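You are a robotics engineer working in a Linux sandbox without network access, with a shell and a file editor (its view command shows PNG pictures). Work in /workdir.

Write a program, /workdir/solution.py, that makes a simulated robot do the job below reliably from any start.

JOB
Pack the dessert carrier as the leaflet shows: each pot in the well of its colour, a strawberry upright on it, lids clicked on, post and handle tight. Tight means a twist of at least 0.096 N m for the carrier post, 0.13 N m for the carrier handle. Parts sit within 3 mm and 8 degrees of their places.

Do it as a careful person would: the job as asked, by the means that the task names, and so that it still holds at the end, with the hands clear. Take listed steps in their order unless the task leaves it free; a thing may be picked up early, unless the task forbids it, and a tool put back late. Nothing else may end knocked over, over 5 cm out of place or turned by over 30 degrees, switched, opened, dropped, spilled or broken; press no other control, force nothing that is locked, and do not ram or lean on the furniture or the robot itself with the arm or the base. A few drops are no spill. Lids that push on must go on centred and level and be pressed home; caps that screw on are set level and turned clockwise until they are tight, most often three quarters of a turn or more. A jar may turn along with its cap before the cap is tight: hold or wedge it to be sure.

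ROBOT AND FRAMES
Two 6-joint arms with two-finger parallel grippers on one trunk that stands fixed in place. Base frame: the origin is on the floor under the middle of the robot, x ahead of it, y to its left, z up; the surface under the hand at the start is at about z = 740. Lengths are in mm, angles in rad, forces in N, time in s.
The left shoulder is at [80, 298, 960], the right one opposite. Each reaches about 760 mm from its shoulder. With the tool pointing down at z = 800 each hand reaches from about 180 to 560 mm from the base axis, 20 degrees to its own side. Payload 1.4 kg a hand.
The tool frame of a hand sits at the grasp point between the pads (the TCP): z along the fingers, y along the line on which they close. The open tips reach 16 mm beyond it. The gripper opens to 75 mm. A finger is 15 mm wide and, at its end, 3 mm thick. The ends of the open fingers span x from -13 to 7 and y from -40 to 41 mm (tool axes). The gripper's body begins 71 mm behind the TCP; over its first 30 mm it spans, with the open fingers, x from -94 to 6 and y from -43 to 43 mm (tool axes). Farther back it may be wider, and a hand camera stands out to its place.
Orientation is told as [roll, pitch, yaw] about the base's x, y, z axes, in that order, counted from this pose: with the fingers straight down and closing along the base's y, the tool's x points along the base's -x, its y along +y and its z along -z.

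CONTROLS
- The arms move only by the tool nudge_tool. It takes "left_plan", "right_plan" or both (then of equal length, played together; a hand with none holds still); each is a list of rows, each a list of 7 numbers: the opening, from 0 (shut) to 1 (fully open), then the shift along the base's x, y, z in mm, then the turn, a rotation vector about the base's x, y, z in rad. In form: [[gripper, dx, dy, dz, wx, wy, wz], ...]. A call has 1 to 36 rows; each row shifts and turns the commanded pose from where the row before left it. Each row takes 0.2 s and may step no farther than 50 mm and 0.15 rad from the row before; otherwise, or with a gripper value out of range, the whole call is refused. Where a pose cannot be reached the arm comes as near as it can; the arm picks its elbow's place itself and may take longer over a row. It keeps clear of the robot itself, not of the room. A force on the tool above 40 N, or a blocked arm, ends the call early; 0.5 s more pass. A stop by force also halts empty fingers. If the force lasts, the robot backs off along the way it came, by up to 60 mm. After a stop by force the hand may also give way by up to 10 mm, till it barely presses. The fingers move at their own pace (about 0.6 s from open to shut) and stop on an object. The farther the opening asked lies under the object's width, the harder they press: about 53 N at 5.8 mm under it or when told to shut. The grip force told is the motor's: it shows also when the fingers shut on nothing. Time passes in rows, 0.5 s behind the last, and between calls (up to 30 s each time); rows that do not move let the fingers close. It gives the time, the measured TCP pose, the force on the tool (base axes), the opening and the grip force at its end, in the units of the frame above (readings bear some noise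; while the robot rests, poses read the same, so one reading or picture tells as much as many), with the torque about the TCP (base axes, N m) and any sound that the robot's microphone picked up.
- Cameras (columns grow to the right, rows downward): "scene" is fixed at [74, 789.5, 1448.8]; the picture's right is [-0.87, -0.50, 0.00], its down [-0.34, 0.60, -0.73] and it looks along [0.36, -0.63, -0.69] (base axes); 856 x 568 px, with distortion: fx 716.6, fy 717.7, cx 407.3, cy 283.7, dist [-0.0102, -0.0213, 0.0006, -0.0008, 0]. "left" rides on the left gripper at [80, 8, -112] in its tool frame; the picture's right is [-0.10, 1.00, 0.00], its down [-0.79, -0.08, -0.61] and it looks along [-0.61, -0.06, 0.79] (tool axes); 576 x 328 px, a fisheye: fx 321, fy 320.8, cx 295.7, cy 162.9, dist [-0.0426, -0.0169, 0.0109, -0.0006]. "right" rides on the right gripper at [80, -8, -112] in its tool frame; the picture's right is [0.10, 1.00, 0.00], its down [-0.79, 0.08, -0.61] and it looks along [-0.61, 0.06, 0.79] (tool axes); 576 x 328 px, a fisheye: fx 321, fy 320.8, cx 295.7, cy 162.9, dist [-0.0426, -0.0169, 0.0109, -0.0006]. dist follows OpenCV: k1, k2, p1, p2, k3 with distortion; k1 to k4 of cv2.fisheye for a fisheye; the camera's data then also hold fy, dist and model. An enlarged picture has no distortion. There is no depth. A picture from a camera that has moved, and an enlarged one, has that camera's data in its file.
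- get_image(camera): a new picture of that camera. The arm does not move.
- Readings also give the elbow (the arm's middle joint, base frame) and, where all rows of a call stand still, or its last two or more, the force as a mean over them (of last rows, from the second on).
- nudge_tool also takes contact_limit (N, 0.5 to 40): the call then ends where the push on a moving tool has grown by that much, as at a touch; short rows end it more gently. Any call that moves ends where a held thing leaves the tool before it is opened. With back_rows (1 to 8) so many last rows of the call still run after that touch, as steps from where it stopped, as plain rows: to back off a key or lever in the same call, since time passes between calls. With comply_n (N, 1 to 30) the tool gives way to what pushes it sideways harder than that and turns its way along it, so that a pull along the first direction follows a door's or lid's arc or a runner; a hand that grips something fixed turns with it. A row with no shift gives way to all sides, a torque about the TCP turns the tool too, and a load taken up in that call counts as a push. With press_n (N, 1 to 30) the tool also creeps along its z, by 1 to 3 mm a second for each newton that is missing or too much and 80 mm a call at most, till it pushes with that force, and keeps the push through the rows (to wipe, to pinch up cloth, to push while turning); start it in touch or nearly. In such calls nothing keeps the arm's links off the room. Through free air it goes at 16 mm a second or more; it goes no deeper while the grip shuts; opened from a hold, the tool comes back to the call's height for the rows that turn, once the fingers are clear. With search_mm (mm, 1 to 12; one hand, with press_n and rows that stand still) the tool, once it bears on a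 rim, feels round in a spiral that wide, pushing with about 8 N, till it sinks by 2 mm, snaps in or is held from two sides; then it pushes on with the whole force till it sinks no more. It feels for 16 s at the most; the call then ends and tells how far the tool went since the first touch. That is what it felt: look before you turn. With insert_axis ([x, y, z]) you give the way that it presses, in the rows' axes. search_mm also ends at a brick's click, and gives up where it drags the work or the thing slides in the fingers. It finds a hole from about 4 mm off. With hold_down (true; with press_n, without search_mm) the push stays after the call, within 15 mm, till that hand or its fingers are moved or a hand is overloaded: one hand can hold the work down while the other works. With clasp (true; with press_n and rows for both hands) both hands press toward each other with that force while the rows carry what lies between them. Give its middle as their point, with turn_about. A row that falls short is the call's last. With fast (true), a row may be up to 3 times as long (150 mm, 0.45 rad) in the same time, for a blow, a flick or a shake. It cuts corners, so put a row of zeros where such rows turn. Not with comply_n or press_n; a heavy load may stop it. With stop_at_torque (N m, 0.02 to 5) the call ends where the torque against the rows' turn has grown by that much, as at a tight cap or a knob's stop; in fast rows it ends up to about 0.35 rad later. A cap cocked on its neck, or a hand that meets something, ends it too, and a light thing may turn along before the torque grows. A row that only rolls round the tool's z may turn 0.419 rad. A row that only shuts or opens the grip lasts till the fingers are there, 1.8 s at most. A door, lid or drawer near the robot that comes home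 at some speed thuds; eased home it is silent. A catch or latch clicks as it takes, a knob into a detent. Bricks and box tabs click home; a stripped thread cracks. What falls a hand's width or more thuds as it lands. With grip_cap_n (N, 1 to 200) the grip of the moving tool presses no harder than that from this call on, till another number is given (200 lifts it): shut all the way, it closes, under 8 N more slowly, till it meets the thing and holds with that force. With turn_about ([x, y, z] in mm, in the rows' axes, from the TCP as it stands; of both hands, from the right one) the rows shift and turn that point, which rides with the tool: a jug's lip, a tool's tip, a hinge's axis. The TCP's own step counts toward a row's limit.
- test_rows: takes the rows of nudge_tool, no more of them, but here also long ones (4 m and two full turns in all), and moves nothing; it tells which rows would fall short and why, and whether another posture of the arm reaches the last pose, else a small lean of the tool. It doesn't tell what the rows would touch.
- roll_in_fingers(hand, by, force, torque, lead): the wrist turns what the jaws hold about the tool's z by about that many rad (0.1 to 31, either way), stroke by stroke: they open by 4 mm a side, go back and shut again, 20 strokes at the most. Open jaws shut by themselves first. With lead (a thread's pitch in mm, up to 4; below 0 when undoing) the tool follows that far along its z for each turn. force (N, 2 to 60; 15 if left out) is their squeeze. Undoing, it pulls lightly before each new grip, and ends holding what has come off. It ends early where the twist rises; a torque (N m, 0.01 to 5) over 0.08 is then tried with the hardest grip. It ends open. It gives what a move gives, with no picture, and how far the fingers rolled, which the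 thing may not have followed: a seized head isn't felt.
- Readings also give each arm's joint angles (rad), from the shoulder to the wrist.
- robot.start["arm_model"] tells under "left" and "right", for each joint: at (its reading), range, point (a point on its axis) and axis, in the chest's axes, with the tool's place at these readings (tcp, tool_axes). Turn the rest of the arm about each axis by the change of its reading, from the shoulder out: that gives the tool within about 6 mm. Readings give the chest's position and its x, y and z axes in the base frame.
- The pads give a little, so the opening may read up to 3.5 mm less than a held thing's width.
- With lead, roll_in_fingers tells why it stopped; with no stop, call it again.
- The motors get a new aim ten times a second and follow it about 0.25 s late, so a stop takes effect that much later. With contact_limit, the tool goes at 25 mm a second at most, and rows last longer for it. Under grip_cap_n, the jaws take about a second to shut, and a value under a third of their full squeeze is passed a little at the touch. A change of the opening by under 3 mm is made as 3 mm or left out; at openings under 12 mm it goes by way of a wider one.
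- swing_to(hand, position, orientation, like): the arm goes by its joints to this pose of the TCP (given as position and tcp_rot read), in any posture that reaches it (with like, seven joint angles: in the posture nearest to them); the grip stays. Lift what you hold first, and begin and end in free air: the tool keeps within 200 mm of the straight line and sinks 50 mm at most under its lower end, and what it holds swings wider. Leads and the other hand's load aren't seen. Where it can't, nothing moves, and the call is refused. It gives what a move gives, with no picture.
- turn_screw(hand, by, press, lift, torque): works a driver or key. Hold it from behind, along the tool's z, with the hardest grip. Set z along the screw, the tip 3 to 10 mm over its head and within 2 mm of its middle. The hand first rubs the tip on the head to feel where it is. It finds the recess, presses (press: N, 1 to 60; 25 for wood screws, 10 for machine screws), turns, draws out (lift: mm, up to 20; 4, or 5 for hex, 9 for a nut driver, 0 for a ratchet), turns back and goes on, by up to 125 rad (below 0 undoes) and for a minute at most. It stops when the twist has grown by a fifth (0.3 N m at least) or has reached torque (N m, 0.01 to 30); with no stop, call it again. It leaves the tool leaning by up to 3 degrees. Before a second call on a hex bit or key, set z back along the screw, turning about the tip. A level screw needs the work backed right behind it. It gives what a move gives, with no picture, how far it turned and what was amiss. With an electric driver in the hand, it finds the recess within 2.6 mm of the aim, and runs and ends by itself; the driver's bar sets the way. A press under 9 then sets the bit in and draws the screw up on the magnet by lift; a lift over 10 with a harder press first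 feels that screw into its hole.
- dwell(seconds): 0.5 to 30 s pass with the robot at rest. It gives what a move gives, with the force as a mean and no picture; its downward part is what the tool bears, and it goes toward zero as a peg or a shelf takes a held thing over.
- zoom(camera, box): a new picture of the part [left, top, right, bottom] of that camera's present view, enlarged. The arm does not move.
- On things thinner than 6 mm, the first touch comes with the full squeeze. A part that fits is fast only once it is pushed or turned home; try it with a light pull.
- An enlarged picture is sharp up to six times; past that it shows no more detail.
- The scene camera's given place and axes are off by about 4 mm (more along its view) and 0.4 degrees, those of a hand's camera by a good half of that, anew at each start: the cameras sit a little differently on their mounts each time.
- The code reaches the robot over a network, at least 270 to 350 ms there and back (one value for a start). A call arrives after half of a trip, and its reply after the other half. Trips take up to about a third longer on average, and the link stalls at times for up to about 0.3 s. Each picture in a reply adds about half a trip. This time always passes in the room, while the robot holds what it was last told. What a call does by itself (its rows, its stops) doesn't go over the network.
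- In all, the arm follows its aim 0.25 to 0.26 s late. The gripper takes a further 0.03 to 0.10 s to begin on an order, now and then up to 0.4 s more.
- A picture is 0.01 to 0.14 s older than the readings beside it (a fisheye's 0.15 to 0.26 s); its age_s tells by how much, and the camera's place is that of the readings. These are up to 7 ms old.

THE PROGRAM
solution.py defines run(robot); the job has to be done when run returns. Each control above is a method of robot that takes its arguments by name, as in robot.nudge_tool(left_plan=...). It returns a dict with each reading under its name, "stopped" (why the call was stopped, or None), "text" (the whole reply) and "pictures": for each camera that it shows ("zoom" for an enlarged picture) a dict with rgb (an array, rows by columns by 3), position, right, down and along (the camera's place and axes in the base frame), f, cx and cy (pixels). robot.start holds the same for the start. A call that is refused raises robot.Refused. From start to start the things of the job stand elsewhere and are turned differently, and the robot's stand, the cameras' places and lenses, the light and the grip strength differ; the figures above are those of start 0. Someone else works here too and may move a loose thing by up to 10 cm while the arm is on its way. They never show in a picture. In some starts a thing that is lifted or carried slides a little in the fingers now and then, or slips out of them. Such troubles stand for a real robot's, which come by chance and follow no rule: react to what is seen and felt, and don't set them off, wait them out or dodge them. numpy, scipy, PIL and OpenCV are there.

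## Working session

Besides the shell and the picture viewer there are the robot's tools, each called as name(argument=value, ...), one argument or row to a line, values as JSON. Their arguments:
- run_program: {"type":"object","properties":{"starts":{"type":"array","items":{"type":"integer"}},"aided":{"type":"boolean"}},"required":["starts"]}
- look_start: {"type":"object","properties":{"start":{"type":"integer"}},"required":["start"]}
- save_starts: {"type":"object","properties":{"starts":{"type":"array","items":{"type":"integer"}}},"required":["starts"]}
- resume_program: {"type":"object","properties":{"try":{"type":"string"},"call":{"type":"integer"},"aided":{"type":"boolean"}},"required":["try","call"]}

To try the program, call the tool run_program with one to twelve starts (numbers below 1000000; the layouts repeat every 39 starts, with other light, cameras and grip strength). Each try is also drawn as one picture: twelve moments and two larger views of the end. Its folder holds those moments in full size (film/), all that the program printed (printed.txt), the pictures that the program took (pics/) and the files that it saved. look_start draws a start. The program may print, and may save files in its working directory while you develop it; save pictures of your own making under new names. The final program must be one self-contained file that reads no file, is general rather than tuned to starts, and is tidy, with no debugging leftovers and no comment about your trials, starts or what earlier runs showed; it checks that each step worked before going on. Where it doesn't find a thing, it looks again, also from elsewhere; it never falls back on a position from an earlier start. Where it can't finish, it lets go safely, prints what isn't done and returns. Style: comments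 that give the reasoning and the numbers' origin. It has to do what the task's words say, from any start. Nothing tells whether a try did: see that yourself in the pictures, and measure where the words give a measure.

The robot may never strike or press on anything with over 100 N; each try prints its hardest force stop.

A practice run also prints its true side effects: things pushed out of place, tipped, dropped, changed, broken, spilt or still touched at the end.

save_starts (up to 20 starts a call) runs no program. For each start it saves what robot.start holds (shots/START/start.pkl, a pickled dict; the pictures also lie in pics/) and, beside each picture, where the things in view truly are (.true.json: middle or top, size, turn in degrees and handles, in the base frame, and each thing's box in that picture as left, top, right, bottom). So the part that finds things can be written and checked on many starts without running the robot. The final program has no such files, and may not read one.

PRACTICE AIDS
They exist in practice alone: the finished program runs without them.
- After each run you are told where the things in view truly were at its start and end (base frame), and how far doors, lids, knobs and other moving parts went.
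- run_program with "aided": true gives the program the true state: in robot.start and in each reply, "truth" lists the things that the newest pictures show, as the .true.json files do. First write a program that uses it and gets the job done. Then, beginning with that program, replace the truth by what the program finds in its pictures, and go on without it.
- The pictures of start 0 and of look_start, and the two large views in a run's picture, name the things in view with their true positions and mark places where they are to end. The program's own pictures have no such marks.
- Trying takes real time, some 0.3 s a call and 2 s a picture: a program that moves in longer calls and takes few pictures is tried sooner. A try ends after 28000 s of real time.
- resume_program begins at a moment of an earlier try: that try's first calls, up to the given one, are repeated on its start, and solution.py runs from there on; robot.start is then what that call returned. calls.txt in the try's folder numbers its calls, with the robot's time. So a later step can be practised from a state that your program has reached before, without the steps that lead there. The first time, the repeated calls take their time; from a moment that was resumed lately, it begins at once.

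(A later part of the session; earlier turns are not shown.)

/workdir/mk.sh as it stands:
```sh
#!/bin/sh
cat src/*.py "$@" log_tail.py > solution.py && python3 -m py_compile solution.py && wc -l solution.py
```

```bash
cd /workdir; cat src/c_arm.py
```

```text
# ---------------------------------------------------------------------- arms

# Link lengths as robot.start["arm_model"] gives them, with all joints at zero.
SHOULDER_OUT, UPPER_ARM, FOREARM, ELBOW_KINK, WRIST = 20.0, 264.0, 252.24, 0.2402, 74.0
TCP_FROM_WRIST = np.array([44.0, 0.0, 166.3])
JOINTS = [0, 1, 3, 4, 5, 6]  # of the seven readings; the third is fixed
YAW, SHOULDER, ELBOW, PITCH, SWING, ROLL = range(6)
STIFFNESS = np.array([80.0, 80.0, 80.0, 10.0, 10.0, 10.0])  # N m/rad, from the sag under a known load
OPEN = 75.0

# The true hand is not where it is read. Its error is modelled by joint offsets, joint sag per N m
# and a shift and tilt of the arm's foot; these are their expected sizes.
ERROR_SPREAD = np.array([0.04] * 6 + [0.004, 0.004, 0.012, 0.012] + [3.0] * 3 + [0.012] * 3)

# A link trails its motor by the joint's play (rad; gravity takes it up in the loaded joints) and by a share
# of the motor's own lag. Both are fitted to pairs of pictures of the base, taken after moves in opposite ways.
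PLAY, GIVE = 1e-3 * np.array([3.0, 0.2, 0, 0.4, 0.7, 0.3]), 0.046

# Friction and play leave a link behind its command by (1, load, way, way * |load|) times these, in rad.
LAG_GUESS = 1e-3 * np.array([[0, 0, 9.3, 0], [0, 0, 10.6, 1.7], [2, 0, 11.5, 0], [0, 0, 11, 0], [0, 0, 11, 0], [0, 0, 9.7, 0]])
LAG_SPREAD = 1e-3 * np.array([[1, 1, 2, 1], [4, 0.6, 4, 0.5], [4, 0.6, 4, 0.5], [3, 3, 4, 3], [3, 3, 4, 3], [2, 1, 4, 1]])


class Trouble(Exception):
    """A step did not work."""


class OutOfReach(Trouble):
    """There is no way to take hold of a thing."""


def turns(axis, angles):
    return Rotation.from_rotvec(np.outer(np.ravel(angles), np.eye(3)[axis])).as_matrix().reshape(*np.shape(angles), 3, 3)


def finger(width, side):
    """The corners of a finger's tip, middle and root sections (x from, x to, thickness, z), from its silhouette."""
    sections = ((-4.6, 6.9, 2.9, 15.7), (-26, 6.5, 7.8, -10.5), (-46, 7, 22, -45), (-62, 7, 26, -50), (-66, 7, 26, -66))
    return np.array([[(x, side * (width / 2 + y), z) for x in (back, front) for y in (0.15, thick)]
                     for back, front, thick, z in sections])


def hand_screens(width):
    """What the hand hides from its own camera."""
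    pieces = [Body(np.vstack(finger(width, side)[k:k + n]), ("black", "grey"), count=40)
              for side in (1, -1) for k, n in ((0, 2), (1, 2), (2, 3))]
    return pieces + [Body(rounded_box((51, 56, 20), 1, (-42, 0, -81)), None)]


class Arm:
    """One arm: its kinematics, its calibration and moves that make up for joint friction."""

    def __init__(self, robot, name):
        self.robot, self.name, self.side = robot, name, 1 if name == "right" else -1
        model = robot.start["arm_model"][name]
        self.stops = np.array(model["range"])[JOINTS] + [0.005, -0.005]
        self.limits = self.stops + [0.035, -0.035]
        self.limits[ELBOW, 0] = 0.55  # short of the straight arm, where small steps need great joint moves
        self.root = np.array([*model["point"][0][:2], robot.start["chest position"][2]])
        self.errors, self.sightings = np.zeros(len(ERROR_SPREAD)), []
        self.lags, self.lag_model = [[] for _ in JOINTS], LAG_GUESS.copy()
        self.snapped, self.way, self.bias = False, np.zeros(6), np.zeros(6)
        self.q = self.command = np.array(robot.start[name + "_joint angles"])[JOINTS]
        self.read(robot.start)
        self.aimed = self.forward(self.motors)  # the robot's commanded pose
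        self.opening, self.table, self.held, self.parked = min(self.width, OPEN), None, None, False
        self.mount = inv(self.forward(self.q)) @ camera_pose(robot.start["pictures"][name])

    # -- kinematics

    def forward(self, q):
        """The tool's pose for joint angles, as the robot reckons it."""
        q = np.moveaxis(np.asarray(q, float), -1, 0)
        upper, fore, pitch = q[1], q[1] + q[2] - ELBOW_KINK, q[1] + q[2] + q[3]
        out = SHOULDER_OUT + UPPER_ARM * np.sin(upper) + FOREARM * np.sin(fore) + WRIST * np.sin(pitch)
        up = UPPER_ARM * np.cos(upper) + FOREARM * np.cos(fore) + WRIST * np.cos(pitch)
        yaw = self.side * q[0]
        frame = np.zeros((*np.shape(out), 4, 4))
        frame[..., :3, :3] = (turns(2, yaw) @ turns(1, pitch) @ turns(0, self.side * (q[4] - np.pi / 2))
                              @ turns(2, self.side * q[5]))
        wrist = self.root + np.stack([out * np.cos(yaw), out * np.sin(yaw), up], -1)
        frame[..., :3, 3], frame[..., 3, 3] = wrist + frame[..., :3, :3] @ TCP_FROM_WRIST, 1
        return frame

    def wrist_angles(self, yaw, axes):
        local = turns(2, -yaw) @ axes
        return (np.arctan2(-local[..., 0, 2], -local[..., 2, 2]) + np.pi,
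                np.pi / 2 - self.side * np.arcsin(local[..., 1, 2].clip(-1, 1)),
                self.side * np.arctan2(local[..., 1, 0], local[..., 1, 1]))

    def backward(self, frame):
        x, y, z = np.moveaxis(frame[..., :3, 3] - frame[..., :3, :3] @ TCP_FROM_WRIST - self.root, -1, 0)
        yaw = np.arctan2(y, x)
        pitch, swing, roll = self.wrist_angles(yaw, frame[..., :3, :3])
        out, up = np.hypot(x, y) - SHOULDER_OUT - WRIST * np.sin(pitch), z - WRIST * np.cos(pitch)
        bend = np.arccos(np.clip((out ** 2 + up ** 2 - UPPER_ARM ** 2 - FOREARM ** 2) / (2 * UPPER_ARM * FOREARM), -1, 1))
        upper = np.arctan2(out, up) - np.arctan2(FOREARM * np.sin(bend), UPPER_ARM + FOREARM * np.cos(bend))
        return np.stack([self.side * yaw, upper, bend + ELBOW_KINK, pitch - upper - bend - ELBOW_KINK, swing, roll], -1)

    @staticmethod
    def loads(q):
        """Rough gravity torques (N m) on the joints, for links of about a kilogram each."""
        q = np.moveaxis(np.asarray(q, float), -1, 0)
        pitch = q[1] + q[2] + q[3]
        hand = np.sin(pitch) * (1.0 + 0.6 * np.sin(q[4]))
        elbow = 5.2 * np.sin(q[1] + q[2] - ELBOW_KINK) + hand
        return np.stack([0 * hand, 8.5 * np.sin(q[1]) + elbow, elbow, hand, 0.6 * np.cos(pitch) * np.cos(q[4]), 0 * hand], -1)

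    def bends(self, q, errors):
        return errors[:6] + self.loads(q) * np.r_[0, errors[6:10], 0]

    def foot(self, errors):
        return nudged(pose(self.root), errors[10:]) @ pose(-self.root)

    def tool(self, q=None, errors=None):
        """Where the tool truly is."""
        q, errors = self.q if q is None else q, self.errors if errors is None else errors
        return self.foot(errors) @ self.forward(q + self.bends(q, errors))

    def solve(self, frame):
        """The joint readings at which the tool truly is at frame."""
        true = self.backward(inv(self.foot(self.errors)) @ frame)
        return true - self.bends(true - self.bends(true, self.errors), self.errors)

    def room(self, q):
        """How far the joints are from their limits; negative where a pose is out of reach."""
        return np.minimum(q - self.limits[:, 0], self.limits[:, 1] - q).min(-1)

    def slopes(self, q, point=(0, 0, 0), model=None):
        """Shift of a point of the tool, and the tool's turn, per rad of each joint."""
        frames = (model or self.tool)(q + 1e-5 * np.vstack([np.zeros(6), np.eye(6)])) @ pose(point)
        return np.stack([gap(frame, frames[0]) for frame in frames[1:]], 1) / 1e-5

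    # -- readings and rows

    def read(self, reply):
        """Blend the joint readings (good to 0.8 mrad) with the tool's (0.2 mm, 0.5 mrad)."""
        q = np.array(reply[self.name + "_joint angles"])[JOINTS]
        frame = pose(reply[self.name + "_position"],
                     Rotation.from_euler("xyz", reply[self.name + "_tcp_rot"]).as_matrix() @ DOWN_AXES)
        weight = np.array([4e-3] * 3 + [1.6] * 3)
        slopes = self.slopes(q, model=self.forward) * weight[:, None]
        q = q + np.linalg.solve(slopes.T @ slopes + np.eye(6), slopes.T @ (gap(frame, self.forward(q)) * weight))
        self.motors = q - GIVE * (self.command - q).clip(-0.06, 0.06)
        self.q = self.q.clip(self.motors - PLAY, self.motors + PLAY)
        self.width, self.squeeze = reply[self.name + "_width"], reply[self.name + "_gripper_force"]
        self.force = np.array(reply.get(self.name + "_mean force", reply[self.name + "_force"]))
        self.torque = np.array(reply[self.name + "_torque"])
        self.reply, self.snapped = reply, self.snapped or "snap" in str(reply.get("heard"))

    def send(self, commands, still=2, **options):
        """Command a series of joint angles, one to a row; False if the robot stopped early."""
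        # Rows are steps, so a pose that the robot can't take would leave all the later ones astray.
        path = np.vstack([self.command, commands])
        if self.room(path).min() < min(self.room(self.command), 0) - 0.1 or abs(np.diff(path, axis=0)).max() > 0.8:
            raise Trouble(f"the {self.name} arm can't go that way")
        commands, rows = np.clip(commands, *self.stops.T), []
        for frame in self.forward(commands):
            step = gap(frame, self.aimed)
            for parts in range(int(max(norm(step[:3]) / 49.5, norm(step[3:]) / 0.149)) + 1, 0, -1):
                # The robot rounds each shift to 0.1 mm, which adds up over many rows unless the rest is carried on.
                step = gap(frame, self.aimed) / parts
                rows.append(np.r_[step[:3].round(1), step[3:].round(4)])
                self.aimed = nudged(self.aimed, rows[-1])
        rows = [[self.opening / OPEN, *map(float, row)] for row in rows + [np.zeros(6)] * still]
        self.command = commands[-1]
        for first in range(0, len(rows), 36):
            self.read(self.robot.nudge_tool(**{self.name + "_plan": rows[first:first + 36]}, **options))
            if self.reply["stopped"] or "short by" in self.reply["text"]:
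                self.resync()
                return False
        return True

    def resync(self):
        """After a stop the robot's commanded pose is unknown: give it a known one, where the arm is."""
        reply = self.reply
        self.command, self.way, self.bias = self.q.copy(), np.zeros(6), np.zeros(6)
        frame = self.aimed = self.forward(self.q)
        angles = Rotation.from_matrix(frame[:3, :3] @ DOWN_AXES).as_euler("xyz")
        try:
            self.read(self.robot.swing_to(hand=self.name, position=frame[:3, 3].tolist(), orientation=angles.tolist(),
                                          like=list(reply[self.name + "_joint angles"])))
        except self.robot.Refused:
            pass
        self.reply = reply

    # -- friction

    def lag_terms(self, q, way):
        load = self.loads(q)
        return np.stack([np.ones(6), load, way, way * abs(load)], -1)

    def lag(self, q, way):
        return (self.lag_terms(q, way) * self.lag_model).sum(1)

    def learn_lag(self, moved):
        """Refit the friction of the joints that have just slid to rest in free air."""
        terms = self.lag_terms(self.q, self.way)
        for k in np.flatnonzero(moved):
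            lag = self.command[k] - self.q[k]
            if abs(lag - terms[k] @ self.lag_model[k]) < 0.025:
                self.lags[k] = self.lags[k][-40:] + [np.r_[terms[k] * LAG_SPREAD[k], lag - terms[k] @ LAG_GUESS[k]]]
                data = np.array(self.lags[k]) / 0.003
                change = np.linalg.solve(data[:, :4].T @ data[:, :4] + np.eye(4), data[:, :4].T @ data[:, 4])
                self.lag_model[k] = LAG_GUESS[k] + change * LAG_SPREAD[k]

    def follow(self, path, free=True, extra=0.0, **options):
        """Go through joint angles, each joint's command leading it by its friction, plus `extra`."""
        commands, reached, slid, bias = [], self.q.copy(), np.zeros(6), self.bias
        for q, more in zip(path, np.broadcast_to(extra, np.shape(path))):
            moves = abs(q - reached) > 5e-4
            way = np.where(moves, np.sign(q - reached), self.way)
            slid = np.where(way == self.way, slid, 0) + abs(q - reached) * moves
            # A joint that goes on the way it came keeps, for a while, the lag that it was seen to have.
            bias = np.where(way == self.way, bias, 0) * np.exp(-abs(q - reached) / 0.3)
            self.way, reached = way, np.where(moves, q, reached)
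            # A joint that is to stay is commanded to the middle of its friction, where it sticks best.
            commands.append(reached + self.lag(reached, way * (slid > 0)) + bias * (slid > 0) + more)
        before = self.q
        done = self.send(np.array(commands), **options)
        self.bias = bias * done
        if done:  # each link has been dragged along from where its joint last turned back
            self.q = (reached - self.way * slid).clip(self.motors - PLAY, self.motors + PLAY)
        if done and free:
            self.learn_lag(slid > 0.012)
            seen = (self.command - self.q - self.lag(self.q, self.way)).clip(-0.02, 0.02)
            # Half of a slid joint's lag beyond the model is chance; that of a stuck joint is all real.
            stuck = abs(self.q - before) < 0.0015
            self.bias = np.where(slid > 0, np.where(stuck, np.where(seen * self.way > 0, seen, bias), (seen + bias) / 2), bias)
        return done

    def glide(self, *legs, speed=46.0, **options):
        """Follow lines of joint angles at up to `speed` mm a row, easing in and out of each."""
        steps = [self.q]
        for leg in legs:
            path = np.vstack([steps[-1], leg])
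            frames = self.forward(path)
            turn = Rotation.from_matrix(frames[1:, :3, :3] @ frames[:-1, :3, :3].transpose(0, 2, 1)).magnitude()
            rows = np.r_[0, np.cumsum(np.maximum(norm(np.diff(frames[:, :3, 3], axis=0)) / speed, turn / 0.135) + 1e-9)]
            count = np.arange(int(rows[-1]) + 3 if rows[-1] > 0.01 else 1)
            marks = np.cumsum(np.minimum(np.minimum((count + 1) / 2, (len(count) - count) ** 1.5 / 6), 1))
            steps += list(np.stack([np.interp(marks * rows[-1] / marks[-1], rows, angle) for angle in path.T], 1))
        return self.follow(np.array(steps[1:]), **options)

    # -- moves

    def line(self, start, end):
        """Joint angles along a straight line between two poses of the tool."""
        step = gap(end, start)
        shares = np.linspace(0, 1, int(max(norm(step[:3]) / 8, norm(step[3:]) / 0.05)) + 2)[1:]
        return self.solve(np.array([nudged(start, share * step) for share in shares]))

    def sweep(self, start, end):
        """Joint angles from one posture to another, with the hand kept level in between."""
        shares = np.linspace(0, 1, int(abs(end - start).max() / 0.04) + 2)[1:, None]
        path = start + shares * (end - start)
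        axes = self.forward(path)[:, :3, :3]
        up = np.einsum("nij,nj->ni", axes, (1 - shares) * self.forward(start)[2, :3] + shares * axes[-1, 2])
        axes = Rotation.from_rotvec(np.cross(up / norm(up)[:, None], UP)).as_matrix() @ axes
        pitch, swing, roll = self.wrist_angles(self.side * path[:, YAW], axes)
        path[:, PITCH:] = np.c_[pitch - path[:, SHOULDER] - path[:, ELBOW], swing, roll]
        return path.clip(*(self.limits + [-0.03, 0.03]).T)

    def above(self, frame, height):
        """The pose raised to a height, and drawn in or pushed out until it is within reach."""
        if height <= frame[2, 3]:
            return frame
        out = (frame[:3, 3] - self.root) * [1, 1, 0]
        shifts = [UP * (height - frame[2, 3]) * rise + out / norm(out) * reach
                  for rise in (1, 0.7, 0.4) for reach in sorted(range(-160, 100, 10), key=abs)]
        frames = np.array([shifted(frame, shift) for shift in shifts] + [frame])
        return frames[np.argmax(np.r_[self.room(self.solve(frames))[:-1] > 0, True])]

    def nearest(self, target, point=(0, 0, 0), tilt=0.02, height=0.3):
        """Joint angles that bring a point of the tool to its place at the target pose, moving few joints.

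        The wrist's joints stop more exactly than the great ones, so they do the work as long as the
        tool's attitude stays within `tilt` and the point's height within `height`.
        """
        goal, weight = target @ pose(point), np.array([1, 1, 0.3 / height, 5, 5, 5])
        for joints in ([PITCH, SWING], [PITCH, SWING, ROLL], [SHOULDER, PITCH, SWING], [SHOULDER, PITCH, SWING, ROLL],
                       [YAW, SHOULDER, PITCH, SWING, ROLL], [SHOULDER, ELBOW, PITCH, SWING, ROLL]):
            q = self.q.copy()
            for _ in range(3):
                miss = gap(goal, self.tool(q) @ pose(point))
                q[joints] += np.linalg.lstsq(self.slopes(q, point)[:, joints] * weight[:, None], miss * weight, rcond=None)[0]
            miss = gap(goal, self.tool(q) @ pose(point))
            if (norm(miss[:2]) < 0.3 and abs(miss[2]) < height and norm(miss[3:5]) < tilt and abs(miss[5]) < 0.04
                    and self.room(q) > -0.03):
                return q
        return self.solve(target)

    def settle(self, target, point=(0, 0, 0), within=0.8, tilt=0.02, height=2.5, tries=4):
        """Correct the pose until the point is within so many mm of its place; gives the remaining miss."""
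        for left in range(tries, -1, -1):
            miss = gap(target @ pose(point), self.tool() @ pose(point))
            if left == 0 or (norm(miss[:2]) < within and abs(miss[2]) < height + 0.5 and norm(miss[3:5]) < 1.3 * tilt
                             and abs(miss[5]) < 0.06):
                return miss
            self.glide([self.nearest(target, point, tilt, height)], speed=8)

    def dipped(self, point, height):
        """The joint angles at which the shoulder alone has brought a point of the tool to a height."""
        q = self.q.copy()
        for _ in range(3):
            q[SHOULDER] += (height - apply(self.tool(q), point)[2]) / self.slopes(q, point)[2, SHOULDER]
        return q

    def aim(self, point, goal, within):
        """Steer with the wrist until the shoulder alone will bring a point of the tool down onto a goal.

        Every joint that slides stops a millimetre or so off, so the last move is left to a single one.
        """
        for left in range(6, -1, -1):
            low = self.dipped(point, goal[2])
            miss, slopes = (goal - apply(self.tool(low), point))[:2], self.slopes(low, point)
            say("aim", miss)  # DEV
            if norm(miss) < within * (1.5 if left < 3 else 1) or not left:
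                return
            wrist = slopes[:, [PITCH, SWING]]
            step = np.linalg.solve((wrist - np.outer(slopes[:, SHOULDER], wrist[2] / slopes[2, SHOULDER]))[:2], miss)
            q = self.q.copy()
            q[[PITCH, SWING]] += step * (abs(step) > 0.35 * abs(step).max())
            self.follow([q])

    def dip(self, point, height, force=0.0):
        """Bring a point of the tool to a height with the shoulder alone, or press with a force short of it."""
        q = self.dipped(point, height)
        path = np.linspace(self.q, q, 4)[1:]
        return self.follow(path, not force, np.outer([0, 0.5, 1], self.push(q, force, point)))

    def sunk(self, point, goal):
        """Joint angles that take a point of the tool down to a goal; the wrist steers, so no great joint turns back."""
        q = self.q.copy()
        for _ in range(3):
            miss, slopes = goal - apply(self.tool(q), point), self.slopes(q, point)
            q += np.linalg.solve(slopes, [0, 0, miss[2], 0, 0, 0]) * [0, 1, 1, 1, 0, 0]
            q[[PITCH, SWING]] += np.linalg.solve(slopes[:2, [PITCH, SWING]], miss[:2])
        return q

    def push(self, q, force, point):
        """What to add to a command so that a point of the tool presses down with a force."""
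        return -self.slopes(q, point)[2] / 1000 * force / STIFFNESS

    def grip(self, opening, force=200.0):
        """Move the fingers, pressing with no more than `force`."""
        self.opening = float(np.clip(opening, 0, OPEN))
        self.send([self.command], still=0, grip_cap_n=force)
        for _ in range(6):
            before = self.width
            if abs(self.width - self.opening) < 2:
                break
            self.send([self.command], still=0)
            if abs(self.width - before) < 0.5 and self.squeeze > 0.3 * min(force, 10):
                break

    def rest(self):
        """Take the friction's lead out of the command, so that nothing pulls on what the hand touches."""
        return self.follow([self.q], free=False, still=0)

    # -- the camera

    def look(self):
        picture = self.robot.get_image(camera=self.name)["pictures"][self.name]
        view = View(picture, self.tool() @ self.mount)
        view.arm, view.q, view.opening = self, self.q.copy(), self.width
        self.mask(view)
        self.table = view.classify(self.table).table
        return view

    def mask(self, view):
        view.hidden[:] = 0
        for body in hand_screens(view.opening):
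            outline = view.pixels(apply(inv(self.mount), body.outline(self.mount[:3, 3])[0]))
            cv2.fillPoly(view.hidden, [np.rint(outline).astype(np.int32)], 1)
        view.hidden = cv2.dilate(view.hidden, np.ones((7, 7), np.uint8))

    def calibrate_mount(self, views):
        """Find where the camera sits on the hand from the outline of the open fingers."""
        screens = hand_screens(OPEN)
        edges, rest = [screens[k] for k in (0, 1, 3, 4)], Body(rounded_box((60, 80, 25), 1, (-50, 0, -67)), None)
        for view in views:
            view.hidden[:] = 0
        fit = Fit(lambda x: [(view, inv(nudged(self.mount, x)), edges, edges + [rest]) for view in views],
                  [2.5] * 3 + [0.003] * 3, (12, 6, 3, 2))
        if fit.support > 0.5:
            self.mount = nudged(self.mount, fit.x)
        for view in views:
            self.mask(view)


def camera_pose(picture):
    return pose(picture["position"],
                Rotation.from_matrix(np.array([picture["right"], picture["down"], picture["along"]]).T).as_matrix())
```

```bash
cd /workdir; cat src/d_things.py; python3 modes.py "{}" 5 && ./mk.sh ex12.py
```

```text
# -------------------------------------------------------------------- things

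GRID_STEP = 4.0
GRID = np.stack(np.meshgrid(np.arange(100, 920, GRID_STEP), np.arange(-800, 800, GRID_STEP), indexing="ij"), -1)


@functools.lru_cache(20)
def grid_pixels(view, camera, height):
    eye = np.frombuffer(camera).reshape(4, 4)[:3, 3]
    uv = view.project(np.dstack([GRID, np.full(GRID.shape[:2], TABLE + height)])).astype(np.float32)
    near = norm(GRID - eye[:2]) < 1.9 * (eye[2] - TABLE - height)  # not at a grazing angle
    return uv, (view.visible(uv) & near).astype(np.float32)


def ground(view, names, height):
    """The share of some colours over the grid, taken to lie at a height above the table, and where it is in view."""
    uv, seen = grid_pixels(view, view.frame.tobytes(), height)
    return view.share(names, uv) * seen, seen


def largest_patch(mask):
    _, labels, stats, _ = cv2.connectedComponentsWithStats(mask.astype(np.uint8))
    return mask & (labels == 1 + np.argmax(np.r_[stats[1:, cv2.CC_STAT_AREA], 0]))


def average(image, kernel):
    return cv2.filter2D(image, -1, kernel, borderType=cv2.BORDER_CONSTANT)


def around(reach):
    steps = np.arange(-int(reach / GRID_STEP), int(reach / GRID_STEP) + 1) * GRID_STEP
    return np.stack(np.meshgrid(steps, steps, indexing="ij"), -1)


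def ring(inner, outer):
    return lambda at: (norm(at) >= inner) & (norm(at) <= outer)


def patch(half_x, half_y, x=0, y=0):
    return lambda at: (abs(at - (x, y)) <= (half_x, half_y)).all(-1)


def border(half_x, half_y, width):
    return lambda at: patch(half_x + width, half_y + width)(at) & ~patch(half_x, half_y)(at)


class Kind:
    """A kind of thing. Its frame is in the middle of its underside, z up as it stands when packed.

    bodies give its outline and solids what it hides. marks are (height, region, colours, weight):
    the weighted shares of colours in regions of level planes add up to about 1 where it stands.
    A lopsided thing has several looks, as it may face any way.
    """

    def __init__(self, name, number, radius, height, bodies, marks, solids=None, period=None, rests=np.eye(4), stacked=False):
        self.name, self.number, self.radius, self.height = name, number, radius, height
        self.bodies, self.marks, self.period, self.rests, self.kernels = bodies, marks, period, rests, None
        self.solids = solids or [Body(lathe([(radius, 0), (radius, height)]))]
        self.own_screens, self.looks = bodies if stacked else [], [bodies]
        self.upright, self.lying = self, np.eye(4)  # for a fallen thing: its kind proper, and that one's frame in this one's

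    def spot(self, view, least=0.5):
        """The places in a view that match the marks, best first."""
        cells = np.argwhere(ground(view, self.marks[0][2], self.marks[0][0])[0] > 0.5)
        if len(cells) < 5:
            return []
        area = around(1.45 * self.radius + 28)
        crop = tuple(slice(max(low - len(area), 0), high + len(area)) for low, high in zip(cells.min(0), cells.max(0)))
        maps = [[one[crop] for one in ground(view, names, height)] for height, _, names, _ in self.marks]
        yaws = np.linspace(0, self.period, int(self.period * self.radius / 12), endpoint=False) if self.period else [0.0]
        if self.kernels is None:
            self.kernels = np.array([[region(area @ rot(yaw * UP)[:2, :2]) for _, region, _, _ in self.marks]
                                     for yaw in yaws], np.float32)
            self.kernels /= self.kernels.sum((2, 3), keepdims=True)
        # A first, rough score over all yaws at once picks the places worth a closer look.
        rough, grid, found = self.score(maps, self.kernels.mean(0)), GRID[crop], []
        for _ in range(self.number + 1):
            cell = np.array(np.unravel_index(rough.argmax(), rough.shape))
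            if rough[tuple(cell)] < (0.1 if self.period else least):
                break
            rough[norm(grid - grid[tuple(cell)]) < max(1.5 * self.radius, 30)] = 0
            slack = int(self.radius / 3 / GRID_STEP) if self.period else 0
            window, near = (tuple(slice(max(c - reach, 0), c + reach + 1) for c in cell)
                            for reach in (len(area) // 2 + slack, slack))
            scores, part = np.zeros((len(yaws), *rough.shape), np.float32), [(a[window], b[window]) for a, b in maps]
            for score, kernels in zip(scores, self.kernels):
                score[window] = self.score(part, kernels)
            scores = scores[(slice(None), *near)]
            k, row, column = np.unravel_index(scores.argmax(), scores.shape)
            if scores.max() > least:
                found.append((float(scores.max()), upright(*grid[near][row, column], yaw=yaws[k]) @ self.rests))
        return sorted(found, key=lambda one: -one[0])

    def score(self, maps, kernels):
        return sum(mark[3] * average(share, kernel) / np.maximum(average(seen, kernel), 0.6)
                   for (share, seen), mark, kernel in zip(maps, self.marks, kernels))


# Sizes in mm, measured in close pictures.
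PLATE_HALF, PLATE_TOP, RING_TOP, STUD_TOP = 95.0, 16.0, 28.3, 28.0
WELLS = np.array([(47.35, 47.35, PLATE_TOP), (-47.35, 47.35, PLATE_TOP), (-47.35, -47.35, PLATE_TOP), (47.35, -47.35, PLATE_TOP)])
FLUFF_TOP, POST_SHOULDER, BOARD_TOP, MAT_TOP, PEG_OFFSET = 51.5, 93.0, 8.0, 6.0, 75.0
STEM, BAR_MIDDLE = 26.5, 35.2

RING_COLOURS = FLAVOURS + ("floor",)
WOOD, METAL, GLOOM = ("wood", "yellow"), ("white", "grey", "black", "brown"), ("black", "grey")
RINGS = [Body(lathe([(32.95, 0), (32.95, 11.7), (32.35, 12.3)], well), RING_COLOURS, ("white",), 48) for well in WELLS]
HOLES = [Hole(lathe([(27.8, 0), (27.8, 9.4), (30.8, 12.3)], well), ("white",), RING_COLOURS, 36) for well in WELLS]
PLATE = Body(rounded_box((PLATE_HALF, PLATE_HALF, 8), 3.4, (0, 0, 8)), ("white",), ("table",), 80)


def on_rings(at):
    return abs(norm(abs(at) - WELLS[0, :2]) - 30) < 5


BASE = Kind("base", 1, 95, RING_TOP, [PLATE] + RINGS + HOLES,
            [(20, on_rings, RING_COLOURS, 0.7), (20, lambda at: patch(92, 92)(at) & ~on_rings(at), ("white",), 0.6),
             (20, lambda at: patch(92, 92)(at) & ~on_rings(at), RING_COLOURS + ("table", "wood"), -0.6),
             (20, border(100, 100, 10), ("white",), -0.3)], [PLATE] + RINGS, np.pi / 2)
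POTS = {colour: Kind(colour + " pot", 1, 27, 60, [Body(lathe([(24.9, FLUFF_TOP)]), (colour,), faint=True)],
                     [(50, ring(0, 23), (colour,), 0.85), (28, ring(0, 20), (colour,), 0.3),
                      (50, ring(29, 40), (colour,), -0.5), (0, ring(50, 55), (colour,), -0.7)])
        for colour in FLAVOURS}
PACK = Kind("cool pack", 1, 27, 68,
            [Body(lathe([(24, 0), (27.1, 3), (27.1, 65.2), (24, 68.3)]), ("blue",), count=70),
             Hole(lathe([(9.7, 68.3)]), None, ("blue",), 24, faint=True)],
            [(66, ring(12, 25), ("blue",), 0.6), (4, ring(0, 24), ("blue",), 0.5), (66, ring(30, 40), ("blue",), -0.4)])
BERRY_FLESH = lathe([(9, 0), (12.2, 3), (13.5, 7), (13.4, 12), (11.6, 18), (8.1, 24), (3.8, 28), (1, 30)])
BERRY = Kind("strawberry", 4, 14, 30, [Body(BERRY_FLESH, ("red",), count=40)],
             [(14, ring(0, 11), ("red",), 1.0), (14, ring(22, 32), ("red", "pink", "white"), -1.0)])
# A strawberry is a little oval, and its tip lies 4 mm to one side.
LOPSIDED = BERRY_FLESH @ [[1, 0.06, 0], [0.06, 1, 0], [0, 0, 1]] + np.outer(4.7 * (BERRY_FLESH[:, 2] / 30) ** 2 - 0.7, [1, 0, 0])
BERRY.looks = [[Body(LOPSIDED @ rot(yaw * UP), ("red",), count=40)] for yaw in RING[::6]]
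LID = Kind("lid", 4, 30.5, 38,
           [Body(lathe([(30.6, 0), (30.6, 10.3), (29.9, 11.3)]), ("white", "grey"), faint=True),
            Hole(lathe([(23.9, 9.8), (23.9, 11.3)]), None, ("white",), 36)],
           [(11, ring(24, 30), ("white",), 1.2), (11, ring(0, 18), ("white",), -0.6), (11, ring(35, 42), ("white",), -0.6)],
           [Body(lathe([(30.5, 0), (30.5, 11)])), Body(lathe([(25, 11), (24, 30), (12, 38)]))])
DISC = Kind("keeper disc", 1, 82, 18,
            [Body(lathe([(82.4, 0), (82.4, 3.5)]), WOOD, count=90), Body(lathe([(16, 17.5)]), WOOD, count=30, faint=True),
             Hole(lathe([(4.3, 17.5)]), None, WOOD, 12, faint=True)],
            [(4, ring(50, 80), WOOD, 1.0), (4, ring(86, 104), WOOD, -1.5)],
            [Body(lathe([(82, 0), (82, 4)])), Body(lathe([(16, 4), (16, 18)]))])
POST = Kind("post", 1, 9, 121,
            [Body(lathe([(3.7, 100), (3.7, 120), (3, 121)]), METAL, count=30, faint=True),
             Body(lathe([(7.6, 0), (9, 1.5), (9, 91.5), (7.6, POST_SHOULDER)]), count=60)],
            [(8, ring(10, 22), ("green",), 0.55), (124, ring(0, 4), METAL, 0.25), (113, ring(0, 4), METAL, 0.25),
             (101, ring(0, 8), METAL, 0.35), (116, ring(17, 22), METAL, -0.5)],
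            [Body(lathe([(9, 0), (9, POST_SHOULDER)])), Body(lathe([(4, POST_SHOULDER), (4, 121)]))],
            rests=pose((0, 0, BOARD_TOP)), stacked=True)
HANDLE_BODIES = [Body(rounded_box((36.3, 10.1, 8.8), 6, (0, 0, BAR_MIDDLE)), GLOOM),
                 Body(lathe([(10.9, 0), (10.9, STEM)]), GLOOM, count=36)]
HANDLE = Kind("handle", 1, 36, 44, HANDLE_BODIES,
              [(40, patch(33, 7), GLOOM, 1.0), (40, border(42, 26, 10), GLOOM, -0.7)], HANDLE_BODIES, np.pi, stacked=True)
# A lying handle's frame is under the middle of its bar; its thicker stem tips it by 3 degrees.
HANDLE_LYING = pose((0, -35, 11), rot([-np.radians(93), 0, 0]))
LAID_BODIES = [Body(apply(HANDLE_LYING, body.points), GLOOM, count=body.count) for body in HANDLE_BODIES]
LAID_HANDLE = Kind("handle", 1, 36, 22, LAID_BODIES,
                   [(11, patch(33, 7, 0, 10), GLOOM, 0.7), (11, patch(8, 10, 0, -12), GLOOM, 0.4),
                    (11, border(44, 30, 10), GLOOM, -0.9),
                    (11, lambda at: patch(9, 9, 28, -18)(at) | patch(9, 9, -28, -18)(at), GLOOM, -0.3)],
                   LAID_BODIES, 2 * np.pi, pose((0, 11, 0)), stacked=True)
KINDS = [POST, PACK, *POTS.values(), BERRY, LID, DISC, LAID_HANDLE]

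# What makes a sighting: the least score of the marks, and share and number of outline points found.
PROOF = {**dict.fromkeys(KINDS, (0.6, 0.45, 14)), **dict.fromkeys(POTS.values(), (0.72, 0.6, 20)),
         POST: (0.9, 0.52, 24), HANDLE: (0.6, 0.6, 30), LAID_HANDLE: (0.6, 0.65, 30)}


class Fall(NamedTuple):
    """What there is to know of a kind of thing that has fallen over, in mm and degrees."""
    colour: str
    bodies: list
    middle: float  # of its coloured part, along its axis; it is gripped there
    width: float
    patch: float   # the radius of that part
    tilts: tuple   # at which it comes to rest, first that on its side
    rights: int    # let go at up to this tilt, it surely falls back upright


FALLS = {**{kind: Fall(colour, [Body(lathe([(24.9, 2), (24.9, FLUFF_TOP)]), tuple({colour, "brown"}))], 27, 54, 28, (90, 50, 0, 180), 10)
            for colour, kind in POTS.items()},
         PACK: Fall("blue", PACK.bodies[:1], 34, 54, 32, (90, 50, 0), 5),
         BERRY: Fall("red", [Body(BERRY_FLESH, ("red", "pink"), count=40)], 12, 27, 14, (95, 125, 60, 0), 20),
         LID: Fall("white", [LID.bodies[0], Hole(lathe([(27.6, 0), (23.9, 9.8), (23.9, 11.3)]), None, ("white",), 36)],
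                   5.6, 61, 32, (109, 0, 180), 40),
         POST: Fall("white", [POST.bodies[0], Body(POST.bodies[1].points, METAL, faint=True)], 47, 18, 46, (90, 0), 0)}


def placed(bodies, frame):
    return [type(body)(apply(frame, body.points), body.inside, body.outside, body.count, body.faint) for body in bodies]


def best_fit(fits):
    return max(fits, key=lambda fit: fit.score)


def locate(view, kind, frame, spread, reaches=(8, 4, 2.5, 2), screens=()):
    """Fit a thing's outline to a view, from a guess of its pose; screens are bodies, in the room, that may hide it.

    spread tells how far off the guess may be: sideways and in height (mm), in tilt and in yaw (rad).
    """
    screens, to_camera = placed(screens, inv(frame)) + kind.own_screens, inv(view.frame)
    sideways, height, tilt, yaw = spread
    fit = best_fit(Fit(lambda x: [(view, to_camera @ nudged(frame, x), bodies, screens)],
                       [sideways, sideways, height, tilt, tilt, yaw if kind.period else 1e-6], reaches)
                   for bodies in (kind.looks if norm(gap(frame, view.frame)[:3]) < 250 else [kind.bodies]))
    fit.frame = nudged(frame, fit.x)
    return fit


def proven(kind, fit):
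    return fit.support > PROOF[kind][1] and fit.count >= PROOF[kind][2]
2528 solution.py
```

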